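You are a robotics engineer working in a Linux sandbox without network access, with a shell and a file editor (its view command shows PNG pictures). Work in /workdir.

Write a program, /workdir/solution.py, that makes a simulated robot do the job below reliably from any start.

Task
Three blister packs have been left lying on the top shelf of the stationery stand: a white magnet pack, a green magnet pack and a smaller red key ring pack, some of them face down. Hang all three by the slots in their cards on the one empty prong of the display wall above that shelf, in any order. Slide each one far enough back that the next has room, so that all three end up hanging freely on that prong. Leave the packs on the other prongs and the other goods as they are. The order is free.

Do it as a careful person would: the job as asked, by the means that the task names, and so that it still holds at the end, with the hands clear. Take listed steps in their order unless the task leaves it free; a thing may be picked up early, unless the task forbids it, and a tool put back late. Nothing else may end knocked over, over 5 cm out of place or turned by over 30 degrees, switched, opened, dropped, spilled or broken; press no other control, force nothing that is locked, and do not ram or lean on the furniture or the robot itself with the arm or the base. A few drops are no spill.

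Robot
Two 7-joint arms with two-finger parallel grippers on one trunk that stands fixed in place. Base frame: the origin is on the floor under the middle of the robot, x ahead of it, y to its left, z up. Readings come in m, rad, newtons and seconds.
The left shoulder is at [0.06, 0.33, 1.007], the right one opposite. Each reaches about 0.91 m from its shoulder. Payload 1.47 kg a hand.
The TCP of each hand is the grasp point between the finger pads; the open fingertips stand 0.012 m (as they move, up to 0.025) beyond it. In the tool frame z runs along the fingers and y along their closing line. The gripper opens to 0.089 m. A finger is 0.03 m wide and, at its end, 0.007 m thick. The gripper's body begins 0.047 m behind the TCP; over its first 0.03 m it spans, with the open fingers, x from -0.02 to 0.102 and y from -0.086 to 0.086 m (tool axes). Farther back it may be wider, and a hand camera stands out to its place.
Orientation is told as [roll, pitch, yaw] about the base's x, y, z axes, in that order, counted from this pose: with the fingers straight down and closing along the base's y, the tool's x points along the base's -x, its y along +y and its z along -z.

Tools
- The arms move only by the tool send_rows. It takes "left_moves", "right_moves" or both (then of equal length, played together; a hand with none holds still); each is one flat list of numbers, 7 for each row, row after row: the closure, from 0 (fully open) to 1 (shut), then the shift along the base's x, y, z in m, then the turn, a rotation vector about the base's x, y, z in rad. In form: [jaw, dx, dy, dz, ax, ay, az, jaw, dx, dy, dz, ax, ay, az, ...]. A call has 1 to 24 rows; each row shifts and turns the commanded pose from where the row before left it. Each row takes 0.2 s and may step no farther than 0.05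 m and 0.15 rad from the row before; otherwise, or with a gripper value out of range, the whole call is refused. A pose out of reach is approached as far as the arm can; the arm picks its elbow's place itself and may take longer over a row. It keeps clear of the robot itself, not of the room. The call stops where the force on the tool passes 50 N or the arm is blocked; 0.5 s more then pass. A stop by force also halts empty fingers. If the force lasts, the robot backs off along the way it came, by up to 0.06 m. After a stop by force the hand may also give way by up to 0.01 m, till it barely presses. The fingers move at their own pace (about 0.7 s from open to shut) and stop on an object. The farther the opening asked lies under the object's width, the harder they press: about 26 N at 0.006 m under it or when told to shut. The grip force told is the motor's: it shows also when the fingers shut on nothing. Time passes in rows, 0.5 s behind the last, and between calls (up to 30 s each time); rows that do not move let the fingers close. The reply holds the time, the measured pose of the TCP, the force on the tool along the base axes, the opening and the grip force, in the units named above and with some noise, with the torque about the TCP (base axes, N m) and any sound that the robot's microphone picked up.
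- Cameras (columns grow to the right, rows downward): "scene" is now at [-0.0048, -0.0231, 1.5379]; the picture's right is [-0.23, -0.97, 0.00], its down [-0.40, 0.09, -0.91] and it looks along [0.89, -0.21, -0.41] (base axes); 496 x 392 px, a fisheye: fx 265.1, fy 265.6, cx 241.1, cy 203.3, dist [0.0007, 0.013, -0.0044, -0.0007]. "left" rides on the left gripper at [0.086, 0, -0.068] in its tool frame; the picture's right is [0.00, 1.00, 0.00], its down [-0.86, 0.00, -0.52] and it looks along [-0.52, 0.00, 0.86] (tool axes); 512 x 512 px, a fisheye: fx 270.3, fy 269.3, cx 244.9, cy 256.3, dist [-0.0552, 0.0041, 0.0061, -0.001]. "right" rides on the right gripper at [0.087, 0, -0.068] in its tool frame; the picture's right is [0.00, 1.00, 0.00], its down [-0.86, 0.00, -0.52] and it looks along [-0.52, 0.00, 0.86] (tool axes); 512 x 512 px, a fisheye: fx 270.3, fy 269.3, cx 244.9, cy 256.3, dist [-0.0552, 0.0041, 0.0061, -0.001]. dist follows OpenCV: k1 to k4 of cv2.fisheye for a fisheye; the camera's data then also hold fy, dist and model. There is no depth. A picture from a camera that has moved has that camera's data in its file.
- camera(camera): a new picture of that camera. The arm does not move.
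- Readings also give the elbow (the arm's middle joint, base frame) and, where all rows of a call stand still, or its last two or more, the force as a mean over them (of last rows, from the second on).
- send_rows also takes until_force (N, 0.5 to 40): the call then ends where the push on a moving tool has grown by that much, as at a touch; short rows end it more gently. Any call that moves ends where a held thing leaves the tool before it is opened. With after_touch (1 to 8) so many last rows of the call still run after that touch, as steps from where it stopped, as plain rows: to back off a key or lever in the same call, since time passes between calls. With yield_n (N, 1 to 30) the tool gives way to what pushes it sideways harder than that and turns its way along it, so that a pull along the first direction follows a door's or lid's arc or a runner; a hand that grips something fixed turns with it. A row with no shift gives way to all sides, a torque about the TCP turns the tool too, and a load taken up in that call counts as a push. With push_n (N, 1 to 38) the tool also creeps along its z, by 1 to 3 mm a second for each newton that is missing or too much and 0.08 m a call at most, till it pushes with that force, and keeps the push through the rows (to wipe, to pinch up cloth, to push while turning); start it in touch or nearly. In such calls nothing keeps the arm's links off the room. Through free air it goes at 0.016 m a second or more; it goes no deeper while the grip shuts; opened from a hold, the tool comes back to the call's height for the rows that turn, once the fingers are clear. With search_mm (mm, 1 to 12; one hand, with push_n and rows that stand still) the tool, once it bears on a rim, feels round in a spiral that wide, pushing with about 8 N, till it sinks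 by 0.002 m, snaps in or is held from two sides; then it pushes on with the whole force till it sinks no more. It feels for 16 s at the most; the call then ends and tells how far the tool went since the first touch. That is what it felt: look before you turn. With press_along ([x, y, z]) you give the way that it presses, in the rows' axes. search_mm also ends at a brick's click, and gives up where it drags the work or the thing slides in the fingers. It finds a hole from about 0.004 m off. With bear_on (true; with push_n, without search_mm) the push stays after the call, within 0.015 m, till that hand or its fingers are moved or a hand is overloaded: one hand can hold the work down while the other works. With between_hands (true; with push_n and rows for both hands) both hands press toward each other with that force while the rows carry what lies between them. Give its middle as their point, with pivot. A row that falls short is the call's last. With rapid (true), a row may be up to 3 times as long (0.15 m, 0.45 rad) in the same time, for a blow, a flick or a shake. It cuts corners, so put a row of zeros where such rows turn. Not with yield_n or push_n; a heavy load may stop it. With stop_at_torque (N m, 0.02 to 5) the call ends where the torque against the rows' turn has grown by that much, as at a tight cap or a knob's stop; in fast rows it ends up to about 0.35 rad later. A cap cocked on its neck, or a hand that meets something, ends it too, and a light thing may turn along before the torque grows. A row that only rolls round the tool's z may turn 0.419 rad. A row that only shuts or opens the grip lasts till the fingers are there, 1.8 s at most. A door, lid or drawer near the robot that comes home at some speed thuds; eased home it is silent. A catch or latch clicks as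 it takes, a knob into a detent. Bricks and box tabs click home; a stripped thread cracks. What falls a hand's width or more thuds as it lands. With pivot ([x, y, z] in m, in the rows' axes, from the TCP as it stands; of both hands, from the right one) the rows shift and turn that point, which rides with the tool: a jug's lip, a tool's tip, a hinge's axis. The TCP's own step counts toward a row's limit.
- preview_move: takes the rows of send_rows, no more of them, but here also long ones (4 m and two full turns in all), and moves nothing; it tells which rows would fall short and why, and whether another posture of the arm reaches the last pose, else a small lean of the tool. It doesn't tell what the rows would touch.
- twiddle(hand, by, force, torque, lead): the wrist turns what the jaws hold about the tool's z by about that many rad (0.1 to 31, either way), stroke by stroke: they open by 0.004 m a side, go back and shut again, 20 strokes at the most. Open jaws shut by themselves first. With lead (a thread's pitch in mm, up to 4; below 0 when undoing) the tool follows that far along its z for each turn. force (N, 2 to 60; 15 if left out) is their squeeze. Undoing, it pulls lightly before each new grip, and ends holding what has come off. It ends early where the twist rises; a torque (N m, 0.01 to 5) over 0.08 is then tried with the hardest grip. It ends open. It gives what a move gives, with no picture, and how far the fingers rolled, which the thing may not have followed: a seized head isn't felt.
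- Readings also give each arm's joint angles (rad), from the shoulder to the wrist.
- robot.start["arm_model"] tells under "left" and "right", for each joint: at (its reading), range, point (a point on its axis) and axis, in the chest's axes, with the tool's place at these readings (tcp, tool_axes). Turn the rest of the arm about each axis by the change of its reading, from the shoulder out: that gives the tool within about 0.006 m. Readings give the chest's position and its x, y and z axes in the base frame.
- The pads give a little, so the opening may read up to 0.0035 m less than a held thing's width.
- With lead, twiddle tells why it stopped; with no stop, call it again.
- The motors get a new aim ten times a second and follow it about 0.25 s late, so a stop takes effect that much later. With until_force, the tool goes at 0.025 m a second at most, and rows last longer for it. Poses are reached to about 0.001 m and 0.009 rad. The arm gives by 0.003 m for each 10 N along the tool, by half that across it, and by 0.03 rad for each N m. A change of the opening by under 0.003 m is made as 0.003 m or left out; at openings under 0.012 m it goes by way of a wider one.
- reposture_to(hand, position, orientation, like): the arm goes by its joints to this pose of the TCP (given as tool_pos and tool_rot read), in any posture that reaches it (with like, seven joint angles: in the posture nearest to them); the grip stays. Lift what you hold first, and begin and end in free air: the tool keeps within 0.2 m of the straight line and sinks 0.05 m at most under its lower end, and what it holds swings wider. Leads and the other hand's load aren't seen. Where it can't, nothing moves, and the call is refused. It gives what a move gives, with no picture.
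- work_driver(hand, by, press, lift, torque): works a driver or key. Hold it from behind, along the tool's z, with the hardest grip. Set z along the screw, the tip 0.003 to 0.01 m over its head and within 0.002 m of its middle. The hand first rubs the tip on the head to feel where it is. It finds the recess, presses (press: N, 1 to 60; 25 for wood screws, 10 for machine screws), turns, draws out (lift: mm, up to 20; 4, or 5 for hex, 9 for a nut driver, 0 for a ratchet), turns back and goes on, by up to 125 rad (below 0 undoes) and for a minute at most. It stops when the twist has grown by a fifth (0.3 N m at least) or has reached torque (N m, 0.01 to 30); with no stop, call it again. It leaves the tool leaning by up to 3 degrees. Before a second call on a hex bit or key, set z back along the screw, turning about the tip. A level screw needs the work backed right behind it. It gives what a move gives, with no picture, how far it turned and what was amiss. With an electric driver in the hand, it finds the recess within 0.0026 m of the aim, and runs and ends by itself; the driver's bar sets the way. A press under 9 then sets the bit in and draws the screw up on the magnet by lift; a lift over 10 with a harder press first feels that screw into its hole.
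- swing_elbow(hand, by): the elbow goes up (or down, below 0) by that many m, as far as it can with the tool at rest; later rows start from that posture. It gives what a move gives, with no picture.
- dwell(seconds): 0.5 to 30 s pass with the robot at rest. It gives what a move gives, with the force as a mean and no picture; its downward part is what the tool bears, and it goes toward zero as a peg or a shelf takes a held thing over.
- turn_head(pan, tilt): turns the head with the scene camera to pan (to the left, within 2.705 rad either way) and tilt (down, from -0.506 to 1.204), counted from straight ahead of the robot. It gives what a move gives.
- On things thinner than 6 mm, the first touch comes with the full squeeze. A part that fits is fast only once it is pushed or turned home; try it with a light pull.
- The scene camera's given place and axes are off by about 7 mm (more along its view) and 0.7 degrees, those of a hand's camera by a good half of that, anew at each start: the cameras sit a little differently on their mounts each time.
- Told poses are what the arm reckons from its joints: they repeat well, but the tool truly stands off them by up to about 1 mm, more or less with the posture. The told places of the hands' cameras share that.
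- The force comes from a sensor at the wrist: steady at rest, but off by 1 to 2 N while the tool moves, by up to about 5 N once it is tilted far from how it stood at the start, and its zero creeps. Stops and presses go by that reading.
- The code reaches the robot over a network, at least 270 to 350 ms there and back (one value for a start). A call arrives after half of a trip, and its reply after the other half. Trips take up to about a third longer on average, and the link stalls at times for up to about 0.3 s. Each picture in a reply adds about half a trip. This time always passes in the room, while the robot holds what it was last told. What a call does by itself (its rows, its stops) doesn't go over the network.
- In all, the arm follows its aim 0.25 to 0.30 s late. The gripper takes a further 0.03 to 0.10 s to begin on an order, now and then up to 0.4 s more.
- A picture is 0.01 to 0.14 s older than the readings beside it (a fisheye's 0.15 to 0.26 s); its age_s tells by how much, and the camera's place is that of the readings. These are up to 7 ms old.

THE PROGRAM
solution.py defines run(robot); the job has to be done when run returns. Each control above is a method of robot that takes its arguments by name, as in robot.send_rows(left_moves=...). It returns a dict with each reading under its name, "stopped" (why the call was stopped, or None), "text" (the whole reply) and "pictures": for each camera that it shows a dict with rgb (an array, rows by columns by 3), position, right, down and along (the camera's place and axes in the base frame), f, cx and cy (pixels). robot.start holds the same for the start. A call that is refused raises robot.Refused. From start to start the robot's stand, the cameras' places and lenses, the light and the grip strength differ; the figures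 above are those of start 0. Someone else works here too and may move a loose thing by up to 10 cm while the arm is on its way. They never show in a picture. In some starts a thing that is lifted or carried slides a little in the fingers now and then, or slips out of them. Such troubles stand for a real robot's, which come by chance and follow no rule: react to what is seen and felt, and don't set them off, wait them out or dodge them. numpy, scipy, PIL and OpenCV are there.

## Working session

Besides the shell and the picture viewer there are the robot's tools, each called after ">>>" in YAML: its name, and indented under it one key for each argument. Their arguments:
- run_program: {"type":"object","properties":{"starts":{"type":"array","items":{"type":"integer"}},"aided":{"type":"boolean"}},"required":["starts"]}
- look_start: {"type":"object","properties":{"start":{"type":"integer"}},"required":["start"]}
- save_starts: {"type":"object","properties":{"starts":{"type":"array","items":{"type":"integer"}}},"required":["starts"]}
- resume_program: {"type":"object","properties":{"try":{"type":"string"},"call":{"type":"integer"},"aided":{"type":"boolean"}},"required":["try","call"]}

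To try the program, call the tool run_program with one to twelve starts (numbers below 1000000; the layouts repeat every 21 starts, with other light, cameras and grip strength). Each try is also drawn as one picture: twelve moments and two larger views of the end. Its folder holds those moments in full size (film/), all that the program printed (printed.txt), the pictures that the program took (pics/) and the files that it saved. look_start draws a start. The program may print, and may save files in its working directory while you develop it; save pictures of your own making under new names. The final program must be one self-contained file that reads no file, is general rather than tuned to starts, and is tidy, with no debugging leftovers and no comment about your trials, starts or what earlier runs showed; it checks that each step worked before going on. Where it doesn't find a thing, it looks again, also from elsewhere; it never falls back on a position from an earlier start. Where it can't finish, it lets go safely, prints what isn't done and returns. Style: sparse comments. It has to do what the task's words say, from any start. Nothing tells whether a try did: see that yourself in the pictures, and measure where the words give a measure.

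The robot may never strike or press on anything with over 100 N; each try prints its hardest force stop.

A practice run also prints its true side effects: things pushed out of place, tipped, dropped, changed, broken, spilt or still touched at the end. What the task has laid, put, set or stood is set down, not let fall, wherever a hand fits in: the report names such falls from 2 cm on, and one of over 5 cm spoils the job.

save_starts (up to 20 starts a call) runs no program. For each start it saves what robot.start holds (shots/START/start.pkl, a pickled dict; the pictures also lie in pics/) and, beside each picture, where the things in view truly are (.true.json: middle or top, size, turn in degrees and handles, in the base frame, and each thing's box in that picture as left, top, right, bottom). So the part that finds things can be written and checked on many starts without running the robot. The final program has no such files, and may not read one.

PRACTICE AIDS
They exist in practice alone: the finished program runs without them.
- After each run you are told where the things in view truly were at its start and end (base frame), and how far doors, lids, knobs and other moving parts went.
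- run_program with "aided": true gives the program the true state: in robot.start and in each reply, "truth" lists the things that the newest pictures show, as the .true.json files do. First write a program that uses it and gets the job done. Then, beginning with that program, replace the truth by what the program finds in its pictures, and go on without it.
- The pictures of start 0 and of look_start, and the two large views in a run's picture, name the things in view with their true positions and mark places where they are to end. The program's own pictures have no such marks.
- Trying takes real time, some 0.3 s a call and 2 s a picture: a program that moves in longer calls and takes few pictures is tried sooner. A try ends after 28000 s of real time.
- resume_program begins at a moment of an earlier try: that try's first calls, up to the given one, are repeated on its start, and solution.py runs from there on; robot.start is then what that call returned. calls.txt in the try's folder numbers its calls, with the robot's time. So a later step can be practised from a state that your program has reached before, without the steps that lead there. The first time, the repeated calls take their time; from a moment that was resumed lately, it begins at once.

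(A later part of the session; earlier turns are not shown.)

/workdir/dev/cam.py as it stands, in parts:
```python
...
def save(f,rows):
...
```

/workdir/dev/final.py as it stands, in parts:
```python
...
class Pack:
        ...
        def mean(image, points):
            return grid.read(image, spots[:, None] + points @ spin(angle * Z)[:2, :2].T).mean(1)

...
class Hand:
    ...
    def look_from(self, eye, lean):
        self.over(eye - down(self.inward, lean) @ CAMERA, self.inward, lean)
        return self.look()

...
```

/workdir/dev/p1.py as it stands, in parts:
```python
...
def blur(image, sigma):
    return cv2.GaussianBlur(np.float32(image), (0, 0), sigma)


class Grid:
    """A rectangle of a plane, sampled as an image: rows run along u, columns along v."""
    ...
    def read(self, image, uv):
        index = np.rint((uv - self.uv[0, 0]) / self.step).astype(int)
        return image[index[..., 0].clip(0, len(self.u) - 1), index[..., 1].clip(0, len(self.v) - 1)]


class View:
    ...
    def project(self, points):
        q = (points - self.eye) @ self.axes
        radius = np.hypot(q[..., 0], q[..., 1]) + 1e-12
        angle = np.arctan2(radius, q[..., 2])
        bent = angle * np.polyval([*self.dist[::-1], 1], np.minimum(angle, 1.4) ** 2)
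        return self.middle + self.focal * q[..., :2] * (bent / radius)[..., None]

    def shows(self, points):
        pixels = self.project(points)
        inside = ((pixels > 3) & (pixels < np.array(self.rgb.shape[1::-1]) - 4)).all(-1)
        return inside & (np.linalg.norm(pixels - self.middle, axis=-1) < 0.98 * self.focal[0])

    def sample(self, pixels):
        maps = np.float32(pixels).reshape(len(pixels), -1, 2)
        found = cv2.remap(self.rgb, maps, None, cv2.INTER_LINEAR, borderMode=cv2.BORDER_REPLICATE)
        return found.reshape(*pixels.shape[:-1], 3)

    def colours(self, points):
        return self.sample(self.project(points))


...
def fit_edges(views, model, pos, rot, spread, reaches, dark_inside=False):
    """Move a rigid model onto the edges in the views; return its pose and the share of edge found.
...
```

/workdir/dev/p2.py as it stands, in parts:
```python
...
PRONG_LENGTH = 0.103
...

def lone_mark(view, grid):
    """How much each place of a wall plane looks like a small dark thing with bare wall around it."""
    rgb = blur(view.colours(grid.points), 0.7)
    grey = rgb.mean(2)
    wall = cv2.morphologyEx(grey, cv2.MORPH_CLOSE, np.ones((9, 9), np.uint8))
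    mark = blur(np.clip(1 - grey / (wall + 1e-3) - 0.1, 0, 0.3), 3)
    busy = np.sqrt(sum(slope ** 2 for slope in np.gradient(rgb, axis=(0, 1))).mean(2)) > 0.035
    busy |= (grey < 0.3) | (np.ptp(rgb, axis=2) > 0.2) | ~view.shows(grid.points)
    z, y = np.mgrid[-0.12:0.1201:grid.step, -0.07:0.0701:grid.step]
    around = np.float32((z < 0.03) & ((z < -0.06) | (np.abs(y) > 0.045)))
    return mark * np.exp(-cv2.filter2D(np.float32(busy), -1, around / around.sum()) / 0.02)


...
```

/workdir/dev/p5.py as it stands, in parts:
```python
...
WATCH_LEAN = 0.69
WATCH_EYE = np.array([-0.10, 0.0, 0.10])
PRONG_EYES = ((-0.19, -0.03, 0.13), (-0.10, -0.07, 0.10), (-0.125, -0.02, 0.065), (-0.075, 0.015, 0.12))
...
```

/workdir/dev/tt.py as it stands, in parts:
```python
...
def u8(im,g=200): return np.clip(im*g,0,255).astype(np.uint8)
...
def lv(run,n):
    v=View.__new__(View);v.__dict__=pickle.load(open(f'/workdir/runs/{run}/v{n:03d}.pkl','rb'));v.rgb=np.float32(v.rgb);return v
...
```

```bash
cd /workdir/dev; cat p5.py
```

```text
# ---------------------------------------------------------------- the job

WATCH_LEAN = 0.69
WATCH_EYE = np.array([-0.10, 0.0, 0.10])
PRONG_EYES = ((-0.19, -0.03, 0.13), (-0.10, -0.07, 0.10), (-0.125, -0.02, 0.065), (-0.075, 0.015, 0.12))
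WRIST_ROOM = 0.135
EDGE_SPAN = (-0.12, 0.03)
PINCH_GAP = 0.025
SPACING = 0.025

# The way over the upturned tip: the slot's middle (x, z) in the prong's frame and the card's lean.
STANDOFF = (-0.010, 0.022, 1.0)
ENTRY = (-0.0015, 0.0105, 1.0)
OVER_TIP = ((0.0003, 0.0070, 1.0), (0.0011, 0.0040, 1.0), (0.0015, 0.0015, 1.0))
ONTO_BAR = ((0.0019, 0.0005, 0.93), (0.0023, -0.0003, 0.86), (0.0028, -0.0008, 0.78), (0.0034, -0.0012, 0.70),
            (0.0044, -0.0015, 0.63), (0.0060, -0.0015, 0.56), (0.0100, -0.0015, 0.56))


class Job:
    def __init__(self, robot):
        self.robot = robot
        self.left, self.right = self.hands = Hand(robot, "left"), Hand(robot, "right")
        self.tip = self.shelf = self.edge = None
        self.hung = {}
        self.setbacks = dict.fromkeys(KINDS, 0)
        self.held = None

    @property
    def wall(self):
        return self.tip[0] + PRONG_LENGTH

    def park(self, hand):
        height = 1.2 if self.tip is None else self.tip[2] - 0.13
        hand.over(np.array([0.30, 0.36 * hand.sign, height]), hand.inward)

    # ------------------------------------------------------------ looking

    def find_prong(self):
        for y, z in ((0.0, 1.40), (0.15, 1.36), (-0.1, 1.33), (0.05, 1.47)):
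            views = [self.left.look_from(np.array([0.32, y + side, z]), WATCH_LEAN) for side in (0.08, -0.06)]
            middle = spot_prong(views)
            if middle is None:
                continue
            tip, axes = middle - 0.6 * PRONG_LENGTH * X, np.eye(3)
            for eye in (None, *PRONG_EYES, WATCH_EYE):
                if eye is not None:
                    views = views[-3:] + [self.left.look_from(tip + eye, WATCH_LEAN)]
                tip, axes, support = fit_edges(views, prong_outline, tip, axes, (0.02, 0.01, 0.01, 0, 0, 0.02),
                                               (12, 12, 8, 5, 3, 2), True)
                if support < 0.5:
                    break
            else:
                for hand in self.hands:
                    hand.stand = axes
                self.tip = tip @ axes
                return
        raise Trouble("no empty prong found")

    def shelf_views(self, outward=0.0, inward=0.0):
        eye = np.array([self.wall - 0.23 + inward, 0.0, self.tip[2] - 0.10])
        return [hand.look_from(eye + (0.11 + outward) * hand.sign * Y, 0.0) for hand in self.hands]

    def shelf_grid(self, height, step):
        return Grid(height * Z, np.eye(3), (self.wall - 0.42, self.wall + 0.06), (-0.6, 0.6), step)

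    def find_shelf(self):
        for outward in (0.0, 0.1):
            views = self.shelf_views(outward)
            heights = []
            for kind in KINDS:
                if kind.colour != "white":
                    score, pack = max((search_pack(views, kind, self.shelf_grid(z, 0.002))
                                       for z in self.tip[2] - np.arange(0.3, 0.62, 0.03)), key=lambda f: f[0])
                    if pack:
                        heights.append((score, pack.blister[2] - self.card_top(pack)))
            if not heights:
                continue
            self.shelf = max(heights)[1]
            grid = Grid(self.shelf * Z, np.eye(3), (self.wall - 0.42, self.wall - 0.15), (-0.2, 0.1), 0.001)
            rows = np.mean([np.median(view.colours(grid.points).min(2), 1) for view in views], 0)
            rise = ndimage.gaussian_filter1d(rows, 1.5, order=1)
            if rise.max() > 0.02:
                self.edge = grid.u[np.flatnonzero((rise > 0.6 * rise.max()) & (rise >= np.roll(rise, 1)))[-1]]
                return
        raise Trouble("no shelf with packs found")

    @staticmethod
    def card_top(pack):
        """The height of a lying card's upper face over the shelf."""
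        return CARD + (BACK_BLISTER if pack.face_up else FRONT_BLISTER)

    def survey(self, kinds):
        """The packs of these kinds that lie on the shelf, and a map of all that stands there."""
        for outward, inward in ((0.0, 0.0), (0.14, 0.0), (0.0, 0.07), (0.05, -0.08)):
            views = self.shelf_views(outward, inward)
            found = [max((search_pack(views, kind, self.shelf_grid(self.shelf + z, 0.002))
                          for z in (0.007, 0.02, 0.035)), key=lambda f: f[0])[1] for kind in kinds]
            if any(found):
                break
        grid = self.shelf_grid(self.shelf + 0.01, 0.005)
        rgb = np.where(grid.uv[..., 1:] > 0, *(view.colours(grid.points) for view in views))
        taken = (np.ptp(rgb, axis=2) > 0.17) | (rgb.max(2) < 0.35)
        taken &= (grid.uv[..., 0] > self.edge + 0.01) & (grid.uv[..., 0] < self.wall - 0.02)
        return [pack for pack in found if pack], grid, taken | (grid.uv[..., 0] > self.wall)

    # ------------------------------------------------------------ sliding a pack to the edge

    def overhang(self, pack):
        return self.edge - pack.pos[0] - pack.kind.bottom * pack.rot[0, 0]

    def lies_flat(self, pack):
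        return pack.rot[2, 2] > np.cos(0.1) and pack.blister[2] - self.card_top(pack) < self.shelf + 0.007

    def at_edge(self, pack):
        return (abs(pack.yaw) < 0.15 and -0.005 < self.overhang(pack) - pack.kind.overhang < 0.02
                and EDGE_SPAN[0] - 0.03 < pack.blister[1] < EDGE_SPAN[1] + 0.03)

    def plan(self, pack, others, grid, taken):
        """Return the cost of the clearest way for the pack and the action that takes it."""
        if self.at_edge(pack):
            return 0.0, lambda: pack
        kind, start = pack.kind, pack.blister[:2]
        taken = taken & ~pack.covers(grid.uv, 0.008) | (grid.uv[..., 0] > self.wall)
        for other in others:
            taken |= other.covers(grid.uv, 0.0)
        clutter = blur(taken, 1.2)
        window = np.stack(np.mgrid[-25:26, -25:26], -1) * grid.step

        def overlap(yaw):
            rot = spin(yaw * Z)
            shape = Pack(kind, -kind.blister_at * rot[:, 0], rot, True, 1.0).covers(window, 0.004)
            return cv2.filter2D(clutter, -1, np.float32(shape), borderType=cv2.BORDER_REPLICATE)

        def along(image, a, b):
            line = a + np.linspace(0.1, 1, 12)[:, None, None] * (b - a)
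            return (grid.read(image, line).mean(0) * 10 + 3) * np.linalg.norm(b - a, axis=-1)

        xs = np.arange(self.edge + 0.05, self.wall - WRIST_ROOM - 0.005, 0.01)
        setbacks = self.setbacks[kind]
        if start[0] > self.wall - WRIST_ROOM or not self.lies_flat(pack) or setbacks % 3 == 2:
            stops = lattice(xs[2:-2], np.clip(start[1] + np.arange(-0.16, 0.17, 0.02), -0.3, 0.3))
            stops = stops[np.linalg.norm(stops - start, axis=1) > 0.04]
            here = overlap(pack.yaw)
            costs = along(here, start, stops) + 3 * grid.read(here, stops)
            return costs.min() + 3, lambda: self.pull(pack, stops[costs.argmin()])

        stops = lattice(xs, np.arange(EDGE_SPAN[0], EDGE_SPAN[1] + 0.001, 0.01))
        ends = np.c_[np.full(len(stops), self.edge), stops[:, 1]]
        straight = along(overlap(pack.yaw), start, stops) + along(overlap(0.0), stops, ends)
        straight += 5 * np.abs(stops[:, 1] - np.mean(EDGE_SPAN))
        hand = self.hand_for(start)
        choices = []
        for turn in (-pack.yaw, np.sign(pack.yaw) * 2 * np.pi - pack.yaw)[:1 + (abs(pack.yaw) > 2.4)]:
            sweep = np.max([overlap(pack.yaw + t) for t in np.linspace(0, turn, int(abs(turn) / 0.2) + 2)], 0)
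            costs = straight + grid.read(sweep, stops)
            stop = stops[costs.argmin()]
            for quarter in range(4):
                azimuth = wrap(pack.yaw + quarter * np.pi / 2)
                fingers = start + lattice((-0.02, 0, 0.02), np.arange(-0.08, 0.081, 0.01)) @ down(azimuth)[:2, :2].T
                twist = max(abs(hand.wrist_turn(start, azimuth)), abs(hand.wrist_turn(stop, azimuth + turn)))
                cost = (costs.min() + grid.read(clutter, fingers).sum() + 0.2 * twist + 50 * max(twist - 2.6, 0)
                        + 0.5 * ((quarter + setbacks) % 2))
                choices.append((cost, quarter, azimuth, turn, stop))
        cost, *route = min(choices, key=lambda choice: choice[0])
        return cost, lambda: self.slide(hand, pack, *route)

    def hand_for(self, place):
        return self.left if place[1] > 0.08 else self.right

    def check_in_place(self, hand, pack):
        found = track_pack(hand.look(), pack, 0.04, 0.16)
        if np.linalg.norm(found.blister - pack.blister) > 0.012 or abs(wrap(found.yaw - pack.yaw)) > 0.1:
            raise Trouble(f"the {pack.kind.name} has moved")
        return found

    def touch_down(self, hand, place, rot, height):
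        """Lower the hand gently onto something that it should meet with the TCP at that height."""
        hand.go([*place, height + 0.035], rot)
        if not hand.go([*place, height + 0.012], step=0.005, feel=3):
            raise Trouble("something is in the way of the fingers")
        if hand.go([*place, height - 0.012], step=0.003, feel=2):
            raise Trouble("the fingers met nothing")

    def slide(self, hand, pack, quarter, azimuth, turn, stop):
        """Grip the blister from above, slide and turn the pack till its lower end overhangs."""
        kind = pack.kind
        size = kind.blister[1 - quarter % 2]
        self.park(self.left if hand is self.right else self.right)
        hand.gap = size + 0.014
        hand.over(np.array([min(pack.blister[0], self.wall - 0.2), pack.blister[1], self.shelf + 0.2]), azimuth)
        try:
            hand.go([*pack.blister[:2], self.shelf + 0.11])
            seen = self.check_in_place(hand, pack)
            azimuth, turn = azimuth + wrap(seen.yaw - pack.yaw), turn - wrap(seen.yaw - pack.yaw)
            lift = self.card_top(seen) + tip_reach(hand.gap)
            self.touch_down(hand, seen.blister[:2], down(azimuth), self.shelf + lift)
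            self.check_in_place(hand, seen)
            shelf = hand.pose[0][2] - lift
            if abs(shelf - self.shelf) > 0.007:
                raise Trouble(f"the {kind.name} does not lie as it seemed to")

            # The fingertips come forward as they shut; what is left of that keeps them on the card.
            hand.shift((tip_reach(size) - tip_reach(hand.gap) - 0.0024) * Z)
            for gap in (size + 0.003, size - 0.004):
                hand.grip(gap)
            if abs(hand.width - size) > 0.0025:
                raise Trouble(f"the fingers missed the blister of the {kind.name}")
            self.shelf = shelf

            def carried(known, since):
                pos, rot = hand.pose
                motion = rot @ since[1].T
                moved = replace(known, pos=pos + motion @ (known.pos - since[0]), rot=motion @ known.rot)
                return self.check_in_place(hand, moved)

            gripped, via = hand.pose, np.array([*stop, hand.aim[0][2]])
            hand.follow([(via, down(azimuth)), (via, down(azimuth + turn / 2)), (via, down(azimuth + turn))], 0.02)
            seen = carried(seen, gripped)
            gripped = hand.pose
            hand.shift((self.overhang(seen) - kind.overhang) * X, step=0.015)
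            seen = carried(seen, gripped)
        finally:
            hand.grip(size + 0.014)
            self.rise(hand)
        return track_pack(hand.look(), seen, 0.04, 0.16)

    def pull(self, pack, stop):
        """Draw a pack that cannot be gripped where it lies to a clear place with the shut fingertips."""
        start = np.array([min(pack.blister[0], self.wall - 0.05), pack.blister[1]])
        hand = self.hand_for(start)
        lean = 0.4 if start[0] > self.wall - WRIST_ROOM else 0.0
        self.park(self.left if hand is self.right else self.right)
        hand.gap = 0.0
        hand.over(np.array([min(start[0], self.wall - 0.2), start[1], self.shelf + 0.2]), hand.inward, lean)
        try:
            hand.go([start[0] - 0.1 * lean, start[1], self.shelf + 0.12])
            seen = self.check_in_place(hand, pack)
            top = seen.blister[2] + (FRONT_BLISTER if pack.face_up else BACK_BLISTER)
            self.touch_down(hand, start, hand.aim[1], top + tip_reach(0.0))
            self.check_in_place(hand, seen)
            hand.shift(np.array([*(stop - pack.blister[:2]), -0.002]), step=0.006, push_n=6,
                       press_along=[0, 0, -1])
        finally:
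            self.rise(hand)

    def rise(self, hand):
        pos, rot = hand.aim
        hand.follow([(pos + 0.03 * Z, rot),
                     (np.array([min(pos[0], self.wall - 0.18), pos[1], self.shelf + 0.15]), rot)])

    # ------------------------------------------------------------ hanging a pack

    def pinch_pose(self, pack):
        kind, axes = pack.kind, spin(pack.yaw * Z)
        depth = min(kind.blister_at - kind.blister[0] / 2 - kind.bottom - 0.004, self.overhang(pack) - 0.007)
        pos = pack.pos + (kind.bottom + depth - tip_reach(PINCH_GAP)) * axes[:, 0]
        pos[2] = self.shelf + self.card_top(pack) - CARD / 2 + 0.0005
        return pos, frame(axes[:, 0], -axes[:, 1] if pack.face_up else axes[:, 1])

    def holds_card(self):
        return 0.0012 < self.right.width < 0.005

    def note_hold(self, pack):
        """Remember where the card's front lies in the right hand's frame."""
        pos, rot = self.right.pose
        place, up = (pack.pos - pos) @ rot, pack.rot[:, 0] @ rot
        self.held = Pack(pack.kind, place, frame(-Y, up), True, pack.support)

    def pinch(self, pack):
        hand = self.right
        pos, rot = self.pinch_pose(pack)
        hand.go(pos - 0.05 * rot[:, 2], rot, step=0.02)
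        self.left.gap = OPEN
        pack = track_pack(self.left.look_from(np.array([self.edge + 0.04, pos[1] - 0.02, self.shelf + 0.27]), 0.0),
                          pack, 0.04, 0.16)
        if not self.at_edge(pack):
            raise Trouble(f"the {pack.kind.name} has moved")
        pos, rot = self.pinch_pose(pack)
        hand.go(pos - 0.045 * rot[:, 2], rot)
        if not hand.go(pos, step=0.005, feel=3):
            if np.linalg.norm(hand.pose[0] - pos) > 0.008:
                raise Trouble(f"the fingers did not get round the {pack.kind.name}")
            hand.shift(-0.002 * rot[:, 2])
        hand.grip(0.0)
        if not self.holds_card():
            raise Trouble(f"the fingers missed the {pack.kind.name}")
        self.note_hold(track_pack(self.left.look(), pack, 0.03, 0.16))
        self.held.pos[1] = -CARD / 2

    def slot_pose(self, x, z, lean):
        """The right hand's pose that puts the held card's slot at (x, z) of the prong, leaning so."""
        card = spin((lean - np.pi / 2) * Y)
        rot = card @ self.held.rot.T
        return self.tip + (x, 0, z) + CARD / 2 * card[:, 2] - rot @ self.held.pos, rot

    def measure_hold(self, radius=0.025, swing=0.24):
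        """Look at the held card again; return how far its slot was from where it was thought to be."""
        if not self.holds_card():
            raise Trouble(f"the {self.held.kind.name} slipped out of the fingers")
        before, (pos, rot) = self.held, self.right.pose
        self.note_hold(track_pack(self.left.look(), replace(before, pos=pos + rot @ before.pos, rot=rot @ before.rot),
                                  radius, swing))
        return np.linalg.norm(self.held.pos - before.pos)

    def level_place(self):
        return np.array([self.edge + 0.03, np.clip(self.right.aim[0][1], *EDGE_SPAN), self.shelf + 0.16])

    def present(self, pack):
        """Lift the pinched pack, turn it face up and bring it to the prong, with the left hand watching."""
        hand = self.right
        self.left.over(np.array([self.wall - 0.27, self.tip[1] + 0.18, self.tip[2] - 0.03]), self.left.inward)
        self.left.gap = 0.0
        self.left.over(self.tip + WATCH_EYE - down(self.left.inward, WATCH_LEAN) @ CAMERA, self.left.inward, WATCH_LEAN)
        pos, rot = hand.aim
        hand.go(pos + 0.02 * Z, step=0.01)
        hand.go(self.level_place(), frame(X, rot[:, 0]), step=0.03)
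        if not pack.face_up:
            hand.follow([(self.level_place(), frame(X, side)) for side in (-Z, -Y)])
        hand.follow([self.slot_pose(-0.04, 0.015, 1.0), self.slot_pose(*STANDOFF)], 0.03)

    def thread(self, depth):
        """Take the slot over the tip and back along the bar; return whether the bar then bears the card."""
        hand = self.right
        self.measure_hold()
        for _ in range(4):
            if not hand.go(*self.slot_pose(*ENTRY), step=0.004, feel=3):
                hand.go(*self.slot_pose(*STANDOFF), step=0.005)
                return False
            self.measure_hold()
            pos, rot = hand.pose
            wanted = self.slot_pose(*ENTRY)
            if np.linalg.norm(pos + rot @ self.held.pos - wanted[0] - wanted[1] @ self.held.pos) < 0.0013:
                break
        way = [ENTRY]
        for stage, feel in ((OVER_TIP, 3), (ONTO_BAR, 6), (((depth, *ONTO_BAR[-1][1:]),), 4)):
            for _ in range(2):
                if hand.follow([self.slot_pose(*point) for point in stage], 0.005, feel):
                    break
                self.measure_hold(0.012, 0.12)
                hand.go(*self.slot_pose(*way[-1]), step=0.005, feel=8)
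            else:
                break
            way += stage
        else:
            if not hand.shift(-0.009 * Z, step=0.002, feel=1.5) and self.holds_card():
                return True
        for point in (*way[::-1], STANDOFF):
            if not hand.go(*self.slot_pose(*point), step=0.005, feel=10):
                self.measure_hold(0.012, 0.12)
        return False

    def let_hang(self):
        """Open the fingers and let the card's lower end down on the far finger, so that it doesn't swing."""
        hand, held = self.right, self.held
        pos, rot = hand.pose
        pivot = pos + rot @ held.pos
        hand.grip(0.02)
        self.held = None
        finger = np.array([0.0, 0.01, tip_reach(0.02)])
        pos, rot = hand.aim
        arm = pos + rot @ finger - pivot
        radius, lean = np.hypot(arm[0], arm[2]), np.arctan2(-arm[0], -arm[2])
        end = -held.kind.bottom
        poses = []
        for r, angle in ((end - 0.012, lean - 0.05), (end - 0.008, 0.25), (end - 0.005, 0.08), (end + 0.012, 0.08)):
            point = pivot + (-max(r, radius) * np.sin(angle), arm[1], -max(r, radius) * np.cos(angle))
            poses.append((point - rot @ finger, rot))
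        hand.follow(poses, 0.008, feel=5)

    def see_hanging(self, view, kind, near):
        """How far back from the tip the pack hangs, or None if it is not seen hanging near there."""
        upright = spin(-np.pi / 2 * Y)
        fits = [fit_pack([view], kind, self.tip + (near + x, 0, -SLOT[0] / 2), upright, True, 0.04)
                for x in (-0.008, 0.0, 0.008)]
        pack = max(fits, key=lambda fit: fit.support)
        x, y, z = pack.pos - self.tip
        hangs = pack.support > 0.45 and abs(y) < 0.009 and -0.011 < z < 0.0 and pack.rot[2, 0] > np.cos(0.2)
        return x + CARD / 2 if hangs else None

    def lay_down(self):
        """Put the held pack back at the shelf's edge."""
        hand, held = self.right, self.held
        pos, rot = hand.aim
        side = Y if rot[1, 0] > 0 else -Y
        card = np.eye(3) if rot[1, 0] < 0 else spin(np.pi * X)
        place = self.level_place()
        if pos[2] > self.shelf + 0.02:
            hand.go(place, frame(X, side), step=0.03)
            rot = card @ held.rot.T
            slot = np.array([self.edge - held.kind.overhang - held.kind.bottom, place[1], self.shelf])
            hand.go(slot - rot @ held.pos + 0.03 * Z, rot, step=0.02)
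            hand.shift(-0.03 * Z, step=0.003, feel=1.5)

    def withdraw(self):
        """Let go safely, back the right hand off and bring its fingers down again."""
        hand = self.right
        if self.held and self.holds_card():
            self.lay_down()
        self.held = None
        hand.grip(PINCH_GAP)
        pos, rot = hand.aim
        if pos[2] < self.shelf + 0.03:
            hand.go([min(pos[0], self.edge - 0.09), pos[1], pos[2]], step=0.015)
        elif rot[2, 2] > 0.2:
            hand.go(pos + (-0.05, 0, 0.005), spin(0.15 * Y) @ rot, step=0.02)
            hand.go([self.edge + 0.01, pos[1], self.tip[2] - 0.17], frame((1, 0, 0.35), -Y))
        pos, rot = hand.aim
        hand.go([self.edge - 0.06, np.clip(pos[1], *EDGE_SPAN), self.shelf + 0.14], frame(X, rot[:, 0]))
        hand.reposture(np.array([self.edge - 0.07, -0.16, self.shelf + 0.22]), down(hand.inward), DOWN_POSTURE)

    def hang(self, pack):
        kind, hand = pack.kind, self.right
        waiting = len(KINDS) - len(self.hung)
        behind = min(self.hung.values(), default=PRONG_LENGTH - 0.002)
        depth = behind - min(SPACING, (behind - 0.015) / waiting)
        self.park(self.left)
        pos, rot = self.pinch_pose(pack)
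        hand.gap = PINCH_GAP
        hand.over(np.array([self.edge - 0.06, pos[1], self.shelf + 0.2]), 0.0)
        hand.reposture(pos - 0.05 * rot[:, 2] + 0.09 * Z, rot, (*LEVEL_POSTURE, -1.5 if pack.face_up else 1.5))
        try:
            self.pinch(pack)
            self.present(pack)
            if not any(self.thread(depth) for _ in range(3)):
                raise Trouble(f"the {kind.name} would not go onto the prong")
            self.let_hang()
        finally:
            if self.left.aim[0][2] < self.tip[2] - 0.1:
                self.park(self.left)
            self.withdraw()
        depth = self.see_hanging(self.left.look(), kind, depth)
        self.left.over(np.array([self.wall - 0.27, self.tip[1] + 0.18, self.tip[2] - 0.03]), self.left.inward)
        if depth is None:
            raise Trouble(f"the {kind.name} is not seen hanging")
        self.hung[kind] = depth

    def work(self):
        for hand in self.hands:
            hand.calibrate()
        self.park(self.right)
        self.find_prong()
        self.left.over(np.array([self.wall - 0.27, self.tip[1] + 0.18, self.tip[2] - 0.03]), self.left.inward)
        self.find_shelf()
        for _ in range(24):
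            kinds = [kind for kind in KINDS if kind not in self.hung]
            packs, grid, taken = self.survey(kinds) if kinds else ([], None, None)
            if not packs:
                return
            plans = [(*self.plan(pack, [other for other in packs if other is not pack], grid, taken), pack.kind)
                     for pack in packs]
            _, bring, kind = min(plans, key=lambda plan: plan[0] + 0.5 * self.setbacks[plan[2]])
            try:
                pack = bring()
                if pack and self.at_edge(pack):
                    self.hang(pack)
                elif not pack and self.setbacks[kind] % 3 == 2:
                    self.setbacks[kind] += 1
            except (Trouble, self.robot.Refused) as trouble:
                print(f"Trying again: {trouble}")
                self.setbacks[kind] += 1


def run(robot):
    job = Job(robot)
    try:
        job.work()
        for hand in job.hands:
            job.park(hand)
    except (Trouble, robot.Refused) as trouble:
        print(f"Stopped: {trouble}")
    for kind in KINDS:
        print(f"The {kind.name} hangs on the prong." if kind in job.hung else f"Not done: the {kind.name} is not hung.")
```

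```bash
cd /workdir/dev; cat dbg.py tt.py t9.py x1.py mk.sh; ls ../runs
```

```text
# ---- development hooks
import pickle as _pk, time as _tm, traceback as _tb
_log=open('log.txt','w');_n=[0]
def _say(*a): print(*a,file=_log,flush=True)
def _r(v,k=1000,d=1): return np.round(np.asarray(v,float)*k,d).tolist()
def _pk_str(p): return None if p is None else '%s pos%s yaw%.1f tilt%.1f up%d sup%.2f'%(p.kind.colour,_r(p.pos),np.degrees(p.yaw),np.degrees(np.arccos(np.clip(p.rot[2,2],-1,1))),p.face_up,p.support)
def _wrapm(cls,name,after=None,before=None):
    f=getattr(cls,name)
    def g(self,*a,**k):
        if before: before(self,a,k)
        try: r=f(self,*a,**k)
        except Exception as e:
            if not getattr(e,'_seen',0): _say('!!',name,repr(e)[:200]);e._seen=1
            raise
        if after: after(self,a,k,r)
        return r
    setattr(cls,name,g)
def _mv(h,a,k,r):
    o=h.reply;s=h.side
    _say('  ',s[0],o['time'],'STOP '+o['stopped'][-45:] if o['stopped'] else '',_r(h.pose[0]),'e',_r(h.pose[0]-h.aim[0]),_r(turn_between(h.aim[1],h.pose[1]),1000,0),'F',o[s+'_wrist_force'],'w',o[s+'_width'],'q',_r(o[s+'_joint angles'],1),('HEARD '+o['text'].split('heard')[1][:40]) if 'heard' in o['text'] else '')
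_wrapm(Hand,'follow',_mv);_wrapm(Hand,'reposture',_mv)
def _lk(h,a,k,v):
    _n[0]+=1;d=dict(v.__dict__);d['rgb']=np.float16(d['rgb']);_pk.dump(d,open('v%03d.pkl'%_n[0],'wb'));v.n=_n[0];_say('  view',_n[0],h.side)
_wrapm(Hand,'look',_lk)
_wrapm(Hand,'calibrate',lambda h,a,k,r:_say('mount',_r(h.mount)))
for _m in('slide','pull','pinch','present','thread','let_hang','withdraw','lay_down','hang'):
    _wrapm(Job,_m,None,lambda j,a,k,m=_m:_say('==',m,*[_pk_str(x) if isinstance(x,Pack) else np.round(x,3) for x in a if not isinstance(x,Hand)]))
_wrapm(Job,'find_prong',lambda j,a,k,r:_say('tip',_r(j.tip),'yaw',_r(turn_between(np.eye(3),j.left.stand))))
_wrapm(Job,'find_shelf',lambda j,a,k,r:_say('shelf',_r(j.shelf),'edge',_r(j.edge)))
_wrapm(Job,'survey',lambda j,a,k,r:[_say('survey',_pk_str(p)) for p in r[0]])
_wrapm(Job,'plan',lambda j,a,k,r:_say('plan',a[0].kind.colour,round(r[0],2)))
_wrapm(Job,'see_hanging',lambda j,a,k,r:_say('hanging',a[1].colour,_r(a[2]),r and _r(r)))
def _nh(j,a,k,r):
    p=a[0];_say('held',_r(j.held.pos),'ang %.1f'%np.degrees(j.held.rot[0,0]),'slot-tip',_r(p.pos-p.rot[:,2]*.0015-j.tip),'shelf',_r(j.shelf))
_wrapm(Job,'note_hold',_nh)
_tp=track_pack
def track_pack(view,pack,*a,**k):
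    _pk.dump((pack.kind.colour,pack.pos,pack.rot,pack.face_up,a),open('t%03d.pkl'%view.n,'wb'))
    r=_tp(view,pack,*a,**k);_say('track',_pk_str(r),'d',_r((r.pos-pack.pos)@pack.rot));return r
_fp=fit_pack
_run=run
def run(robot):
    t=_tm.time();_run(robot);_say('real',round(_tm.time()-t),'cpu',round(_tm.process_time()))
import pickle,glob,sys,time
import numpy as np
src=''.join(open('/workdir/dev/'+f).read() for f in sorted(glob.glob1('/workdir/dev','p[0-9].py')))
exec(compile(src,'sol','exec'),globals())
import cam
np.set_printoptions(precision=4,suppress=True,linewidth=170)
R0=np.diag([-1.,1,-1])
def ld(f):
    d=pickle.load(open(f if f.startswith('/') else '/workdir/runs/'+f+'.pkl','rb'));return d['pic'],d['read']
def tool(o,h): return np.array(o[h+'_tool_pos']),Rotation.from_euler('xyz',o[h+'_tool_rot']).as_matrix()@R0
def u8(im,g=200): return np.clip(im*g,0,255).astype(np.uint8)
def draw(view,lines,box=None,sc=2,g=1.):
    im=cv2.resize(u8(view.rgb**g),None,fx=sc,fy=sc,interpolation=cv2.INTER_CUBIC)
    for l in lines:
        P=view.project(l[0]+np.linspace(0,1,30)[:,None]*(l[1]-l[0]))
        for p in ((P+.5)*sc-.5):
            if 0<=p[0]<im.shape[1]-1 and 0<=p[1]<im.shape[0]-1: im[int(round(p[1])),int(round(p[0]))]=(255,0,0)
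    return im if box is None else im[box[1]*sc:box[3]*sc,box[0]*sc:box[2]*sc]
def lv(run,n):
    v=View.__new__(View);v.__dict__=pickle.load(open(f'/workdir/runs/{run}/v{n:03d}.pkl','rb'));v.rgb=np.float32(v.rgb);return v
def lt(run,n):
    c,p,R,up,a=pickle.load(open(f'/workdir/runs/{run}/t{n:03d}.pkl','rb'));return Pack([k for k in KINDS if k.colour==c][0],p,R,up,1),a
def dpack(v,P,box=None,sc=1): return draw(v,P.pos+np.array(P.kind.outline((v.eye-P.pos)@P.rot,P.face_up))@P.rot.T,box,sc)
from tt import *
rows=[]
for s,tip in ((12,[.617,.05,1.24]),(14,[.667,0,1.24]),(0,[.617,0,1.24])):
    run=f'012_start{s}';print([l.strip() for l in open(f'../runs/{run}/log.txt') if 'mount' in l])
    for n in (3,5,7,9):
        V=[lv(run,n),lv(run,n+1)];m=spot_prong(V)
        if m is None: print(s,n,None);continue
        G=Grid(m[0]*X, np.c_[Z, Y, -X], (0.85, 1.6), (-0.5, 0.5), 0.004);sc=np.min([lone_mark(v,G) for v in V],0)
        far=np.linalg.norm(G.points-m,axis=-1)>.06
        t,a,su=fit_edges(V,prong_outline,m-.6*PRONG_LENGTH*X,np.eye(3),(0.02, 0.01, 0.01, 0, 0, 0.02),(12, 12, 8, 5, 3, 2), True)
        print(s,n,np.round((m-tip)*1000),round(sc.max(),3),round(sc[far].max(),3),np.round((t-tip)*1000,1),round(su,2))
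        if n==3: rows.append([u8(V[0].colours(G.points))[::-1],u8(V[1].colours(G.points))[::-1],u8(sc,8000)[::-1]])
cam.save('/tmp/a.png',rows)
def run(robot):
    j=Job(robot)
    for h in j.hands: h.calibrate()
    j.park(j.right)
    for y, z in ((0.0, 1.40), (0.15, 1.36), (-0.1, 1.33), (0.05, 1.47)):
        for side in (0.08, -0.06): j.left.look_from(np.array([0.32, y + side, z]), WATCH_LEAN)
cd /workdir/dev; cat p[0-9].py > final.py; cat final.py $1 $2 > ../solution.py; python -c "import ast;ast.parse(open('../solution.py').read())"
002_start1
004_start0
005_start0
006_start0
007_start0
008_start1
008_start10
008_start2
008_start3
008_start4
008_start5
008_start6
008_start7
008_start8
008_start9
009_start0
010_start0
011_start11
011_start12
011_start13
011_start14
011_start15
011_start16
011_start17
011_start18
012_start0
012_start12
012_start14
```

```bash
cd /workdir/dev; python t9.py; cat cam.py | head -40
```

```text
['mount [0.2, 1.1, 2.0]', 'mount [-7.2, -0.7, 1.7]']
12 3 [78. -6.  2.] 0.075 0.003 [22.3 -1.2 -1.6] 0.67
12 5 [ -57.  174. -390.] 0.031 0.001 [-121.3  176.1 -395.7] 1.0
12 7 [-117.  -50. -390.] 0.049 0.0 [-164.3  -48.8 -386.9] 0.21
12 9 [ -57.  162. -382.] 0.066 0.002 [-121.9  165.4 -383.3] 0.92
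['mount [-5.3, -3.0, 2.6]', 'mount [1.3, -2.7, 2.5]']
14 3 [148.  -4. -22.] 0.087 0.001 [ 84.3  -4.3 -27. ] 0.27
14 5 [  73.  496. -174.] 0.024 0.002 [   7.1  498.8 -171.5] 0.14
14 7 [118.   8. -10.] 0.046 0.0 [69.6  3.3 -3.9] 0.84
14 9 [ -47.  172. -390.] 0.088 0.002 [-122.2  172.9 -386.8] 0.92
['mount [-0.9, 0.9, 6.8]', 'mount [2.4, -1.2, -4.4]']
0 3 [123.   0. -14.] 0.1 0.002 [ 61.6  -3.1 -15.8] 0.2
0 5 [  63.  496. -174.] 0.032 0.002 [   7.   494.7 -174. ] 0.17
0 7 [-117.  -36. -390.] 0.036 0.0 [-179.5  -36.9 -393.1] 0.23
0 9 [ -42.  172. -390.] 0.098 0.002 [-118.3  170.7 -385.4] 1.0
import numpy as np, cv2, pickle
def axes(p): return np.c_[p['right'],p['down'],p['along']]
def project(p,P):
    q=(np.asarray(P,float)-p['position'])@axes(p)
    r=np.hypot(q[...,0],q[...,1])+1e-12;t=np.arctan2(r,q[...,2]);k=p['dist']
    d=t*(1+k[0]*t**2+k[1]*t**4+k[2]*t**6+k[3]*t**8)/r
    return np.stack([p['cx']+p['f']*d*q[...,0],p['cy']+p['fy']*d*q[...,1]],-1)
def ray(p,uv):
    uv=np.asarray(uv,float);x=(uv[...,0]-p['cx'])/p['f'];y=(uv[...,1]-p['cy'])/p['fy'];d=np.hypot(x,y)+1e-12;t=d.copy();k=p['dist']
    for _ in range(8): t=t-(t*(1+k[0]*t**2+k[1]*t**4+k[2]*t**6+k[3]*t**8)-d)/(1+3*k[0]*t**2+5*k[1]*t**4+7*k[2]*t**6+9*k[3]*t**8)
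    return np.stack([np.sin(t)*x/d,np.sin(t)*y/d,np.cos(t)],-1)@axes(p).T
def ortho(p,o,u,v,ur,vr,res,grid=None):
    a=np.arange(ur[0],ur[1]+1e-9,res);b=np.arange(vr[0],vr[1]+1e-9,res)
    P=np.array(o,float)+a[None,:,None]*np.array(u,float)+b[:,None,None]*np.array(v,float)
    m=project(p,P).astype(np.float32)
    im=cv2.remap(p['rgb'],m[...,0],m[...,1],cv2.INTER_CUBIC)
    if grid:
        for g in np.arange(np.ceil(ur[0]/grid)*grid,ur[1],grid):
            i=int(round((g-ur[0])/res)); im[::6,min(i,im.shape[1]-1)]=(0,0,255); cv2.putText(im,'%d'%round(g*1000),(i+1,10),0,0.35,(0,0,255))
        for g in np.arange(np.ceil(vr[0]/grid)*grid,vr[1],grid):
            i=int(round((g-vr[0])/res)); im[min(i,im.shape[0]-1),::6]=(0,0,255); cv2.putText(im,'%d'%round(g*1000),(1,i-1),0,0.35,(0,0,255))
    return im
def load(f): return pickle.load(open(f,'rb'))['pic']
def save(f,rows):
    rows=[r if isinstance(r,list) else [r] for r in rows]
    W=np.zeros((sum(max(i.shape[0] for i in r) for r in rows),max(sum(i.shape[1] for i in r) for r in rows),3),np.uint8);y=0
    for r in rows:
        x=0
        for i in r:
            if i.ndim==2: i=np.dstack([i]*3)
            W[y:y+i.shape[0],x:x+i.shape[1]]=i;x+=i.shape[1]
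        y+=max(i.shape[0] for i in r)
    cv2.imwrite(f,W[:,:,::-1])
```

View /workdir/start0/pics/000_scene.png

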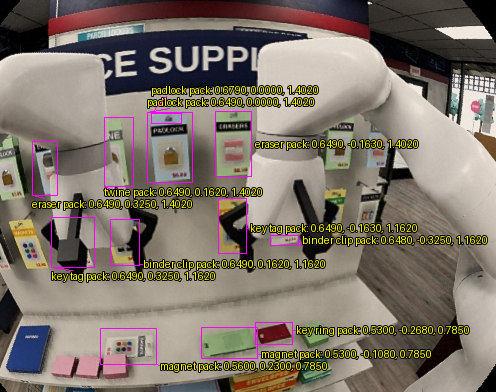

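View /tmp/a.png

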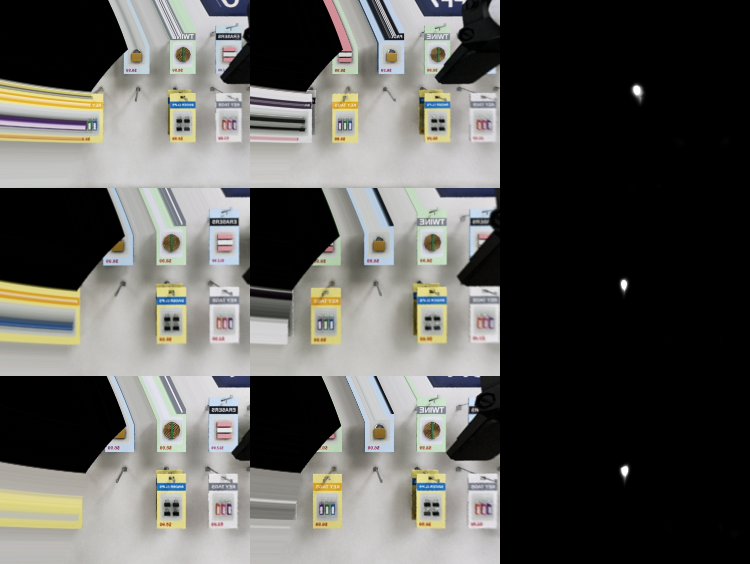

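```bash
cd /workdir/dev; cat > /tmp/v.py <<'E'
from tt import *
rows=[[u8(lv('012_start0',n).rgb) for n in (3,4)],[u8(lv('012_start14',n).rgb) for n in (5,8)]]
cam.save('/tmp/b.png',rows)
E
PYTHONPATH=. python /tmp/v.py
```

```text
Traceback (most recent call last):
  File "/tmp/v.py", line 1, in <module>
    from tt import *
  File "/workdir/dev/tt.py", line 4, in <module>
    exec(compile(src,'sol','exec'),globals())
    ~~~~^^^^^^^^^^^^^^^^^^^^^^^^^^^^^^^^^^^^^
  File "sol", line 9, in <module>
    d=pickle.load(open(f if f.startswith('/') else '/workdir/runs/'+f+'.pkl','rb'));return d['pic'],d['read']
    ^^^^^^
ModuleNotFoundError: No module named 'cv2'
```

View /tmp/b.png

```text
The path /tmp/b.png does not exist. Please provide a valid path.
```

```bash
cd /workdir/dev; cp /tmp/v.py v.py; python v.py
```

```text
(no output)
```

View /tmp/b.png

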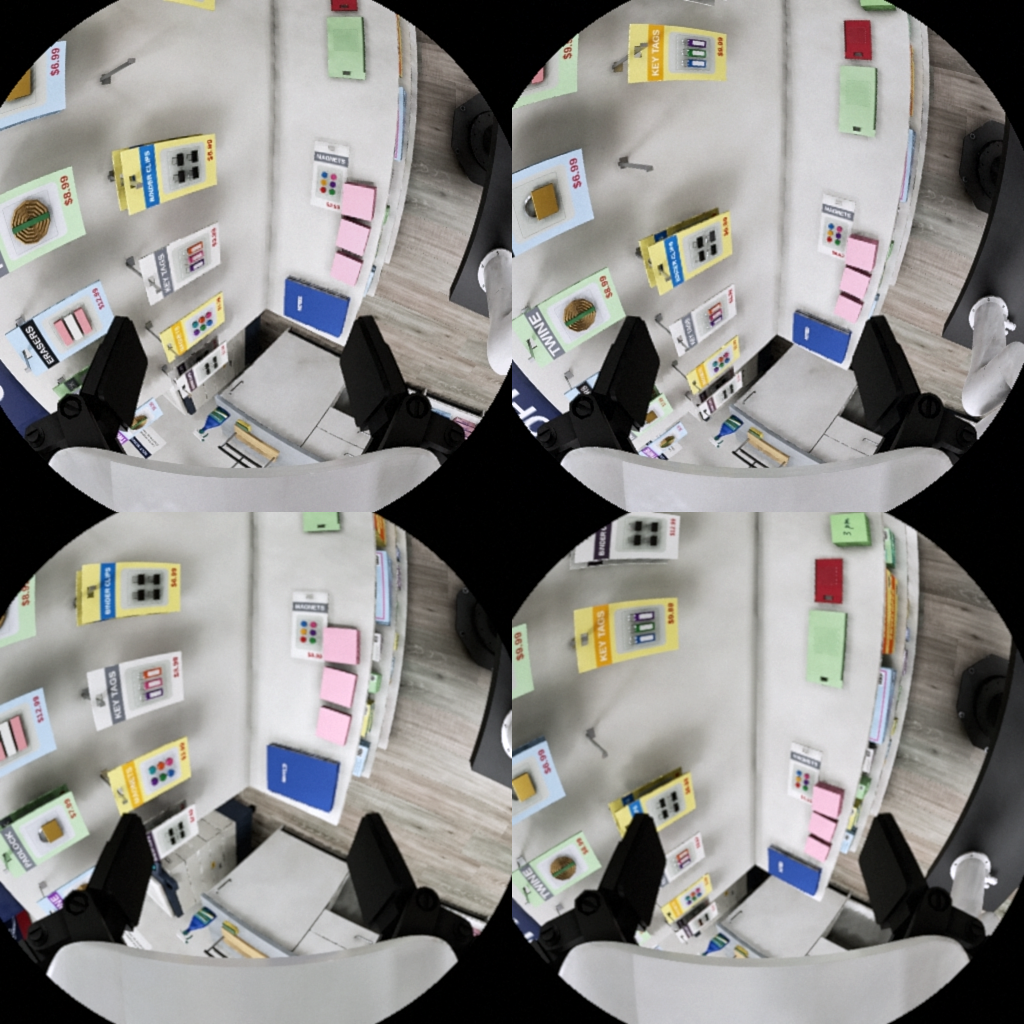

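```bash
cd /workdir/dev; python - <<'E'
s=open('p2.py').read()
i=s.index('def lone_mark')
s=s[:i]+'''def thin_dark(rgb):
    grey = rgb.mean(2)
    return np.clip(0.9 - grey / (cv2.morphologyEx(grey, cv2.MORPH_CLOSE, np.ones((9, 9), np.uint8)) + 1e-3), 0, 0.3)


def lone_mark(view, grid):
    """How much each place of a wall plane looks like a small dark thing with bare wall around it."""
    rgb = blur(view.colours(grid.points), 0.7)
    busy = np.sqrt(sum(slope ** 2 for slope in np.gradient(rgb, axis=(0, 1))).mean(2)) > 0.035
    busy |= (rgb.mean(2) < 0.3) | (np.ptp(rgb, axis=2) > 0.2) | ~view.shows(grid.points)
    z, y = np.mgrid[-0.12:0.1201:grid.step, -0.07:0.0701:grid.step]
    around = np.float32((z < 0.03) & ((z < -0.06) | (np.abs(y) > 0.045)))
    return blur(thin_dark(rgb), 3) * np.exp(-cv2.filter2D(np.float32(busy), -1, around / around.sum()) / 0.02)


def spot_prong(views):
    """The tip of the empty prong, roughly: a lone mark that all views show to be a dark bar."""
    best, mark = 0.008, None
    for x in np.arange(0.5, 0.9, 0.02):
        grid = Grid(x * X, np.c_[Z, Y, -X], (0.85, 1.6), (-0.5, 0.5), 0.004)
        score = np.min([lone_mark(view, grid) for view in views], 0) * (grid.uv[..., 0] > 1.0)
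        if score.max() > best:
            best, mark = score.max(), grid.points.reshape(-1, 3)[score.argmax()]
    if mark is None:
        return None
    space = mark + np.stack(np.mgrid[-0.22:0.14:0.004, -0.03:0.03:0.0015, -0.04:0.06:0.0015], -1)
    dark = np.min([view.colours(space, blur(thin_dark(view.rgb), 1)) for view in views], 0)
    bar = ndimage.uniform_filter1d(dark[..., 0], round(PRONG_LENGTH / 0.004), axis=0, mode="constant")
    return space.reshape(-1, 3)[bar.argmax()] - PRONG_LENGTH / 2 * X if bar.max() > 0.06 else None
'''
open('p2.py','w').write(s)
s=open('p1.py').read()
s=s.replace('''    def sample(self, pixels):
        maps = np.float32(pixels).reshape(len(pixels), -1, 2)
        found = cv2.remap(self.rgb, maps, None, cv2.INTER_LINEAR, borderMode=cv2.BORDER_REPLICATE)
        return found.reshape(*pixels.shape[:-1], 3)

    def colours(self, points):
        return self.sample(self.project(points))
''','''    def sample(self, pixels, image=None):
        maps = np.float32(pixels).reshape(len(pixels), -1, 2)
        found = cv2.remap(self.rgb if image is None else image, maps, None, cv2.INTER_LINEAR,
                          borderMode=cv2.BORDER_REPLICATE)
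        return found.reshape(*pixels.shape[:-1], -1)

    def colours(self, points, image=None):
        return self.sample(self.project(points), image)
''')
open('p1.py','w').write(s)
E
cat > t9.py <<'E'
from tt import *
for s,tip in ((12,[.617,.05,1.24]),(14,[.667,0,1.24]),(0,[.617,0,1.24])):
    run=f'012_start{s}'
    for n in ((3,4),(5,6),(7,8),(9,10),(4,8),(3,8)):
        V=[lv(run,k) for k in n];t0=time.time();m=spot_prong(V)
        if m is None: print(s,n,None);continue
        t,a,su=fit_edges(V,prong_outline,m,np.eye(3),(0.01, 0.005, 0.005, 0, 0, 0.02),(8, 5, 3, 2), True)
        print(s,n,np.round((m-tip)*1000),np.round((t-tip)*1000,1),round(su,2),round(time.time()-t0,1))
E
python t9.py
```

```text
12 (3, 4) [-0. -3. -1.] [ 1.7 -1.1 -1.9] 0.92 0.8
12 (5, 6) None
12 (7, 8) None
12 (9, 10) [ 8. -1. -2.] [ 1.7 -0.9 -2.2] 1.0 0.8
12 (4, 8) [12. -3. -2.] [ 7.6 -1.  -2. ] 0.75 0.7
12 (3, 8) [ 4. -3. -2.] [ 2.2 -1.2 -1.9] 0.92 0.7
14 (3, 4) [ 2. -2.  0.] [ 0.7 -1.7  0.2] 1.0 0.7
14 (5, 6) [ -22.  501. -115.] [ -17.4  499.  -113.8] 0.62 0.8
14 (7, 8) [18. -6.  0.] [16.1 -8.3  3.1] 0.75 0.8
14 (9, 10) [ 6. -2. -2.] [ 0.7 -1.5 -0.6] 1.0 0.8
14 (4, 8) [10. -3. -1.] [ 2.2 -1.4 -0.2] 1.0 0.8
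14 (3, 8) [14. -2. -2.] [ 7.5 -2.2  0. ] 0.8 0.9
0 (3, 4) [ 4.  0. -1.] [ 0.3 -1.   0.7] 1.0 0.8
0 (5, 6) None
0 (7, 8) [20. -7.  1.] [13.1 -7.2  2.9] 0.8 0.8
0 (9, 10) [ 4. -0. -1.] [ 1.3 -1.2 -0. ] 1.0 0.8
0 (4, 8) [12. -2. -1.] [11.3 -0.8  0.1] 0.83 0.8
0 (3, 8) [ 4. -2. -0.] [ 0.1 -0.9  0.5] 1.0 0.8
```

```bash
cd /workdir/dev; python - <<'E'
s=open('p2.py').read()
s=s.replace('''* (grid.uv[..., 0] > 1.0)
''','''
        score[(grid.uv[..., 0] < 1.0) | (np.abs(grid.uv[..., 1]) > 0.4)] = 0
''').replace("for view in views], 0) \n","for view in views], 0)\n")
open('p2.py','w').write(s)
s=open('p5.py').read()
a=s.index("        for y, z in ((0.0, 1.40)");b=s.index("                if support < 0.5:")
s=s[:a]+'''        for y, z in ((0.0, 1.40), (0.05, 1.47), (0.15, 1.40), (-0.1, 1.40)):
            views = [self.left.look_from(np.array([0.32, y + side, z]), WATCH_LEAN) for side in (0.07, -0.07)]
            tip, axes = spot_prong(views), np.eye(3)
            if tip is None:
                continue
            for eye in (None, *PRONG_EYES, WATCH_EYE):
                if eye is not None:
                    views = views[-3:] + [self.left.look_from(tip + eye, WATCH_LEAN)]
                tip, axes, support = fit_edges(views, prong_outline, tip, axes, (0.01, 0.005, 0.005, 0, 0, 0.02),
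                                               (8, 8, 5, 3, 2), True)
'''+s[b:]
open('p5.py','w').write(s)
E
sh mk.sh dbg.py; grep -n "score" p2.py
```

```text
60:        score = np.min([lone_mark(view, grid) for view in views], 0)
61:        score[(grid.uv[..., 0] < 1.0) | (np.abs(grid.uv[..., 1]) > 0.4)] = 0
62:        if score.max() > best:
63:            best, mark = score.max(), grid.points.reshape(-1, 3)[score.argmax()]
```

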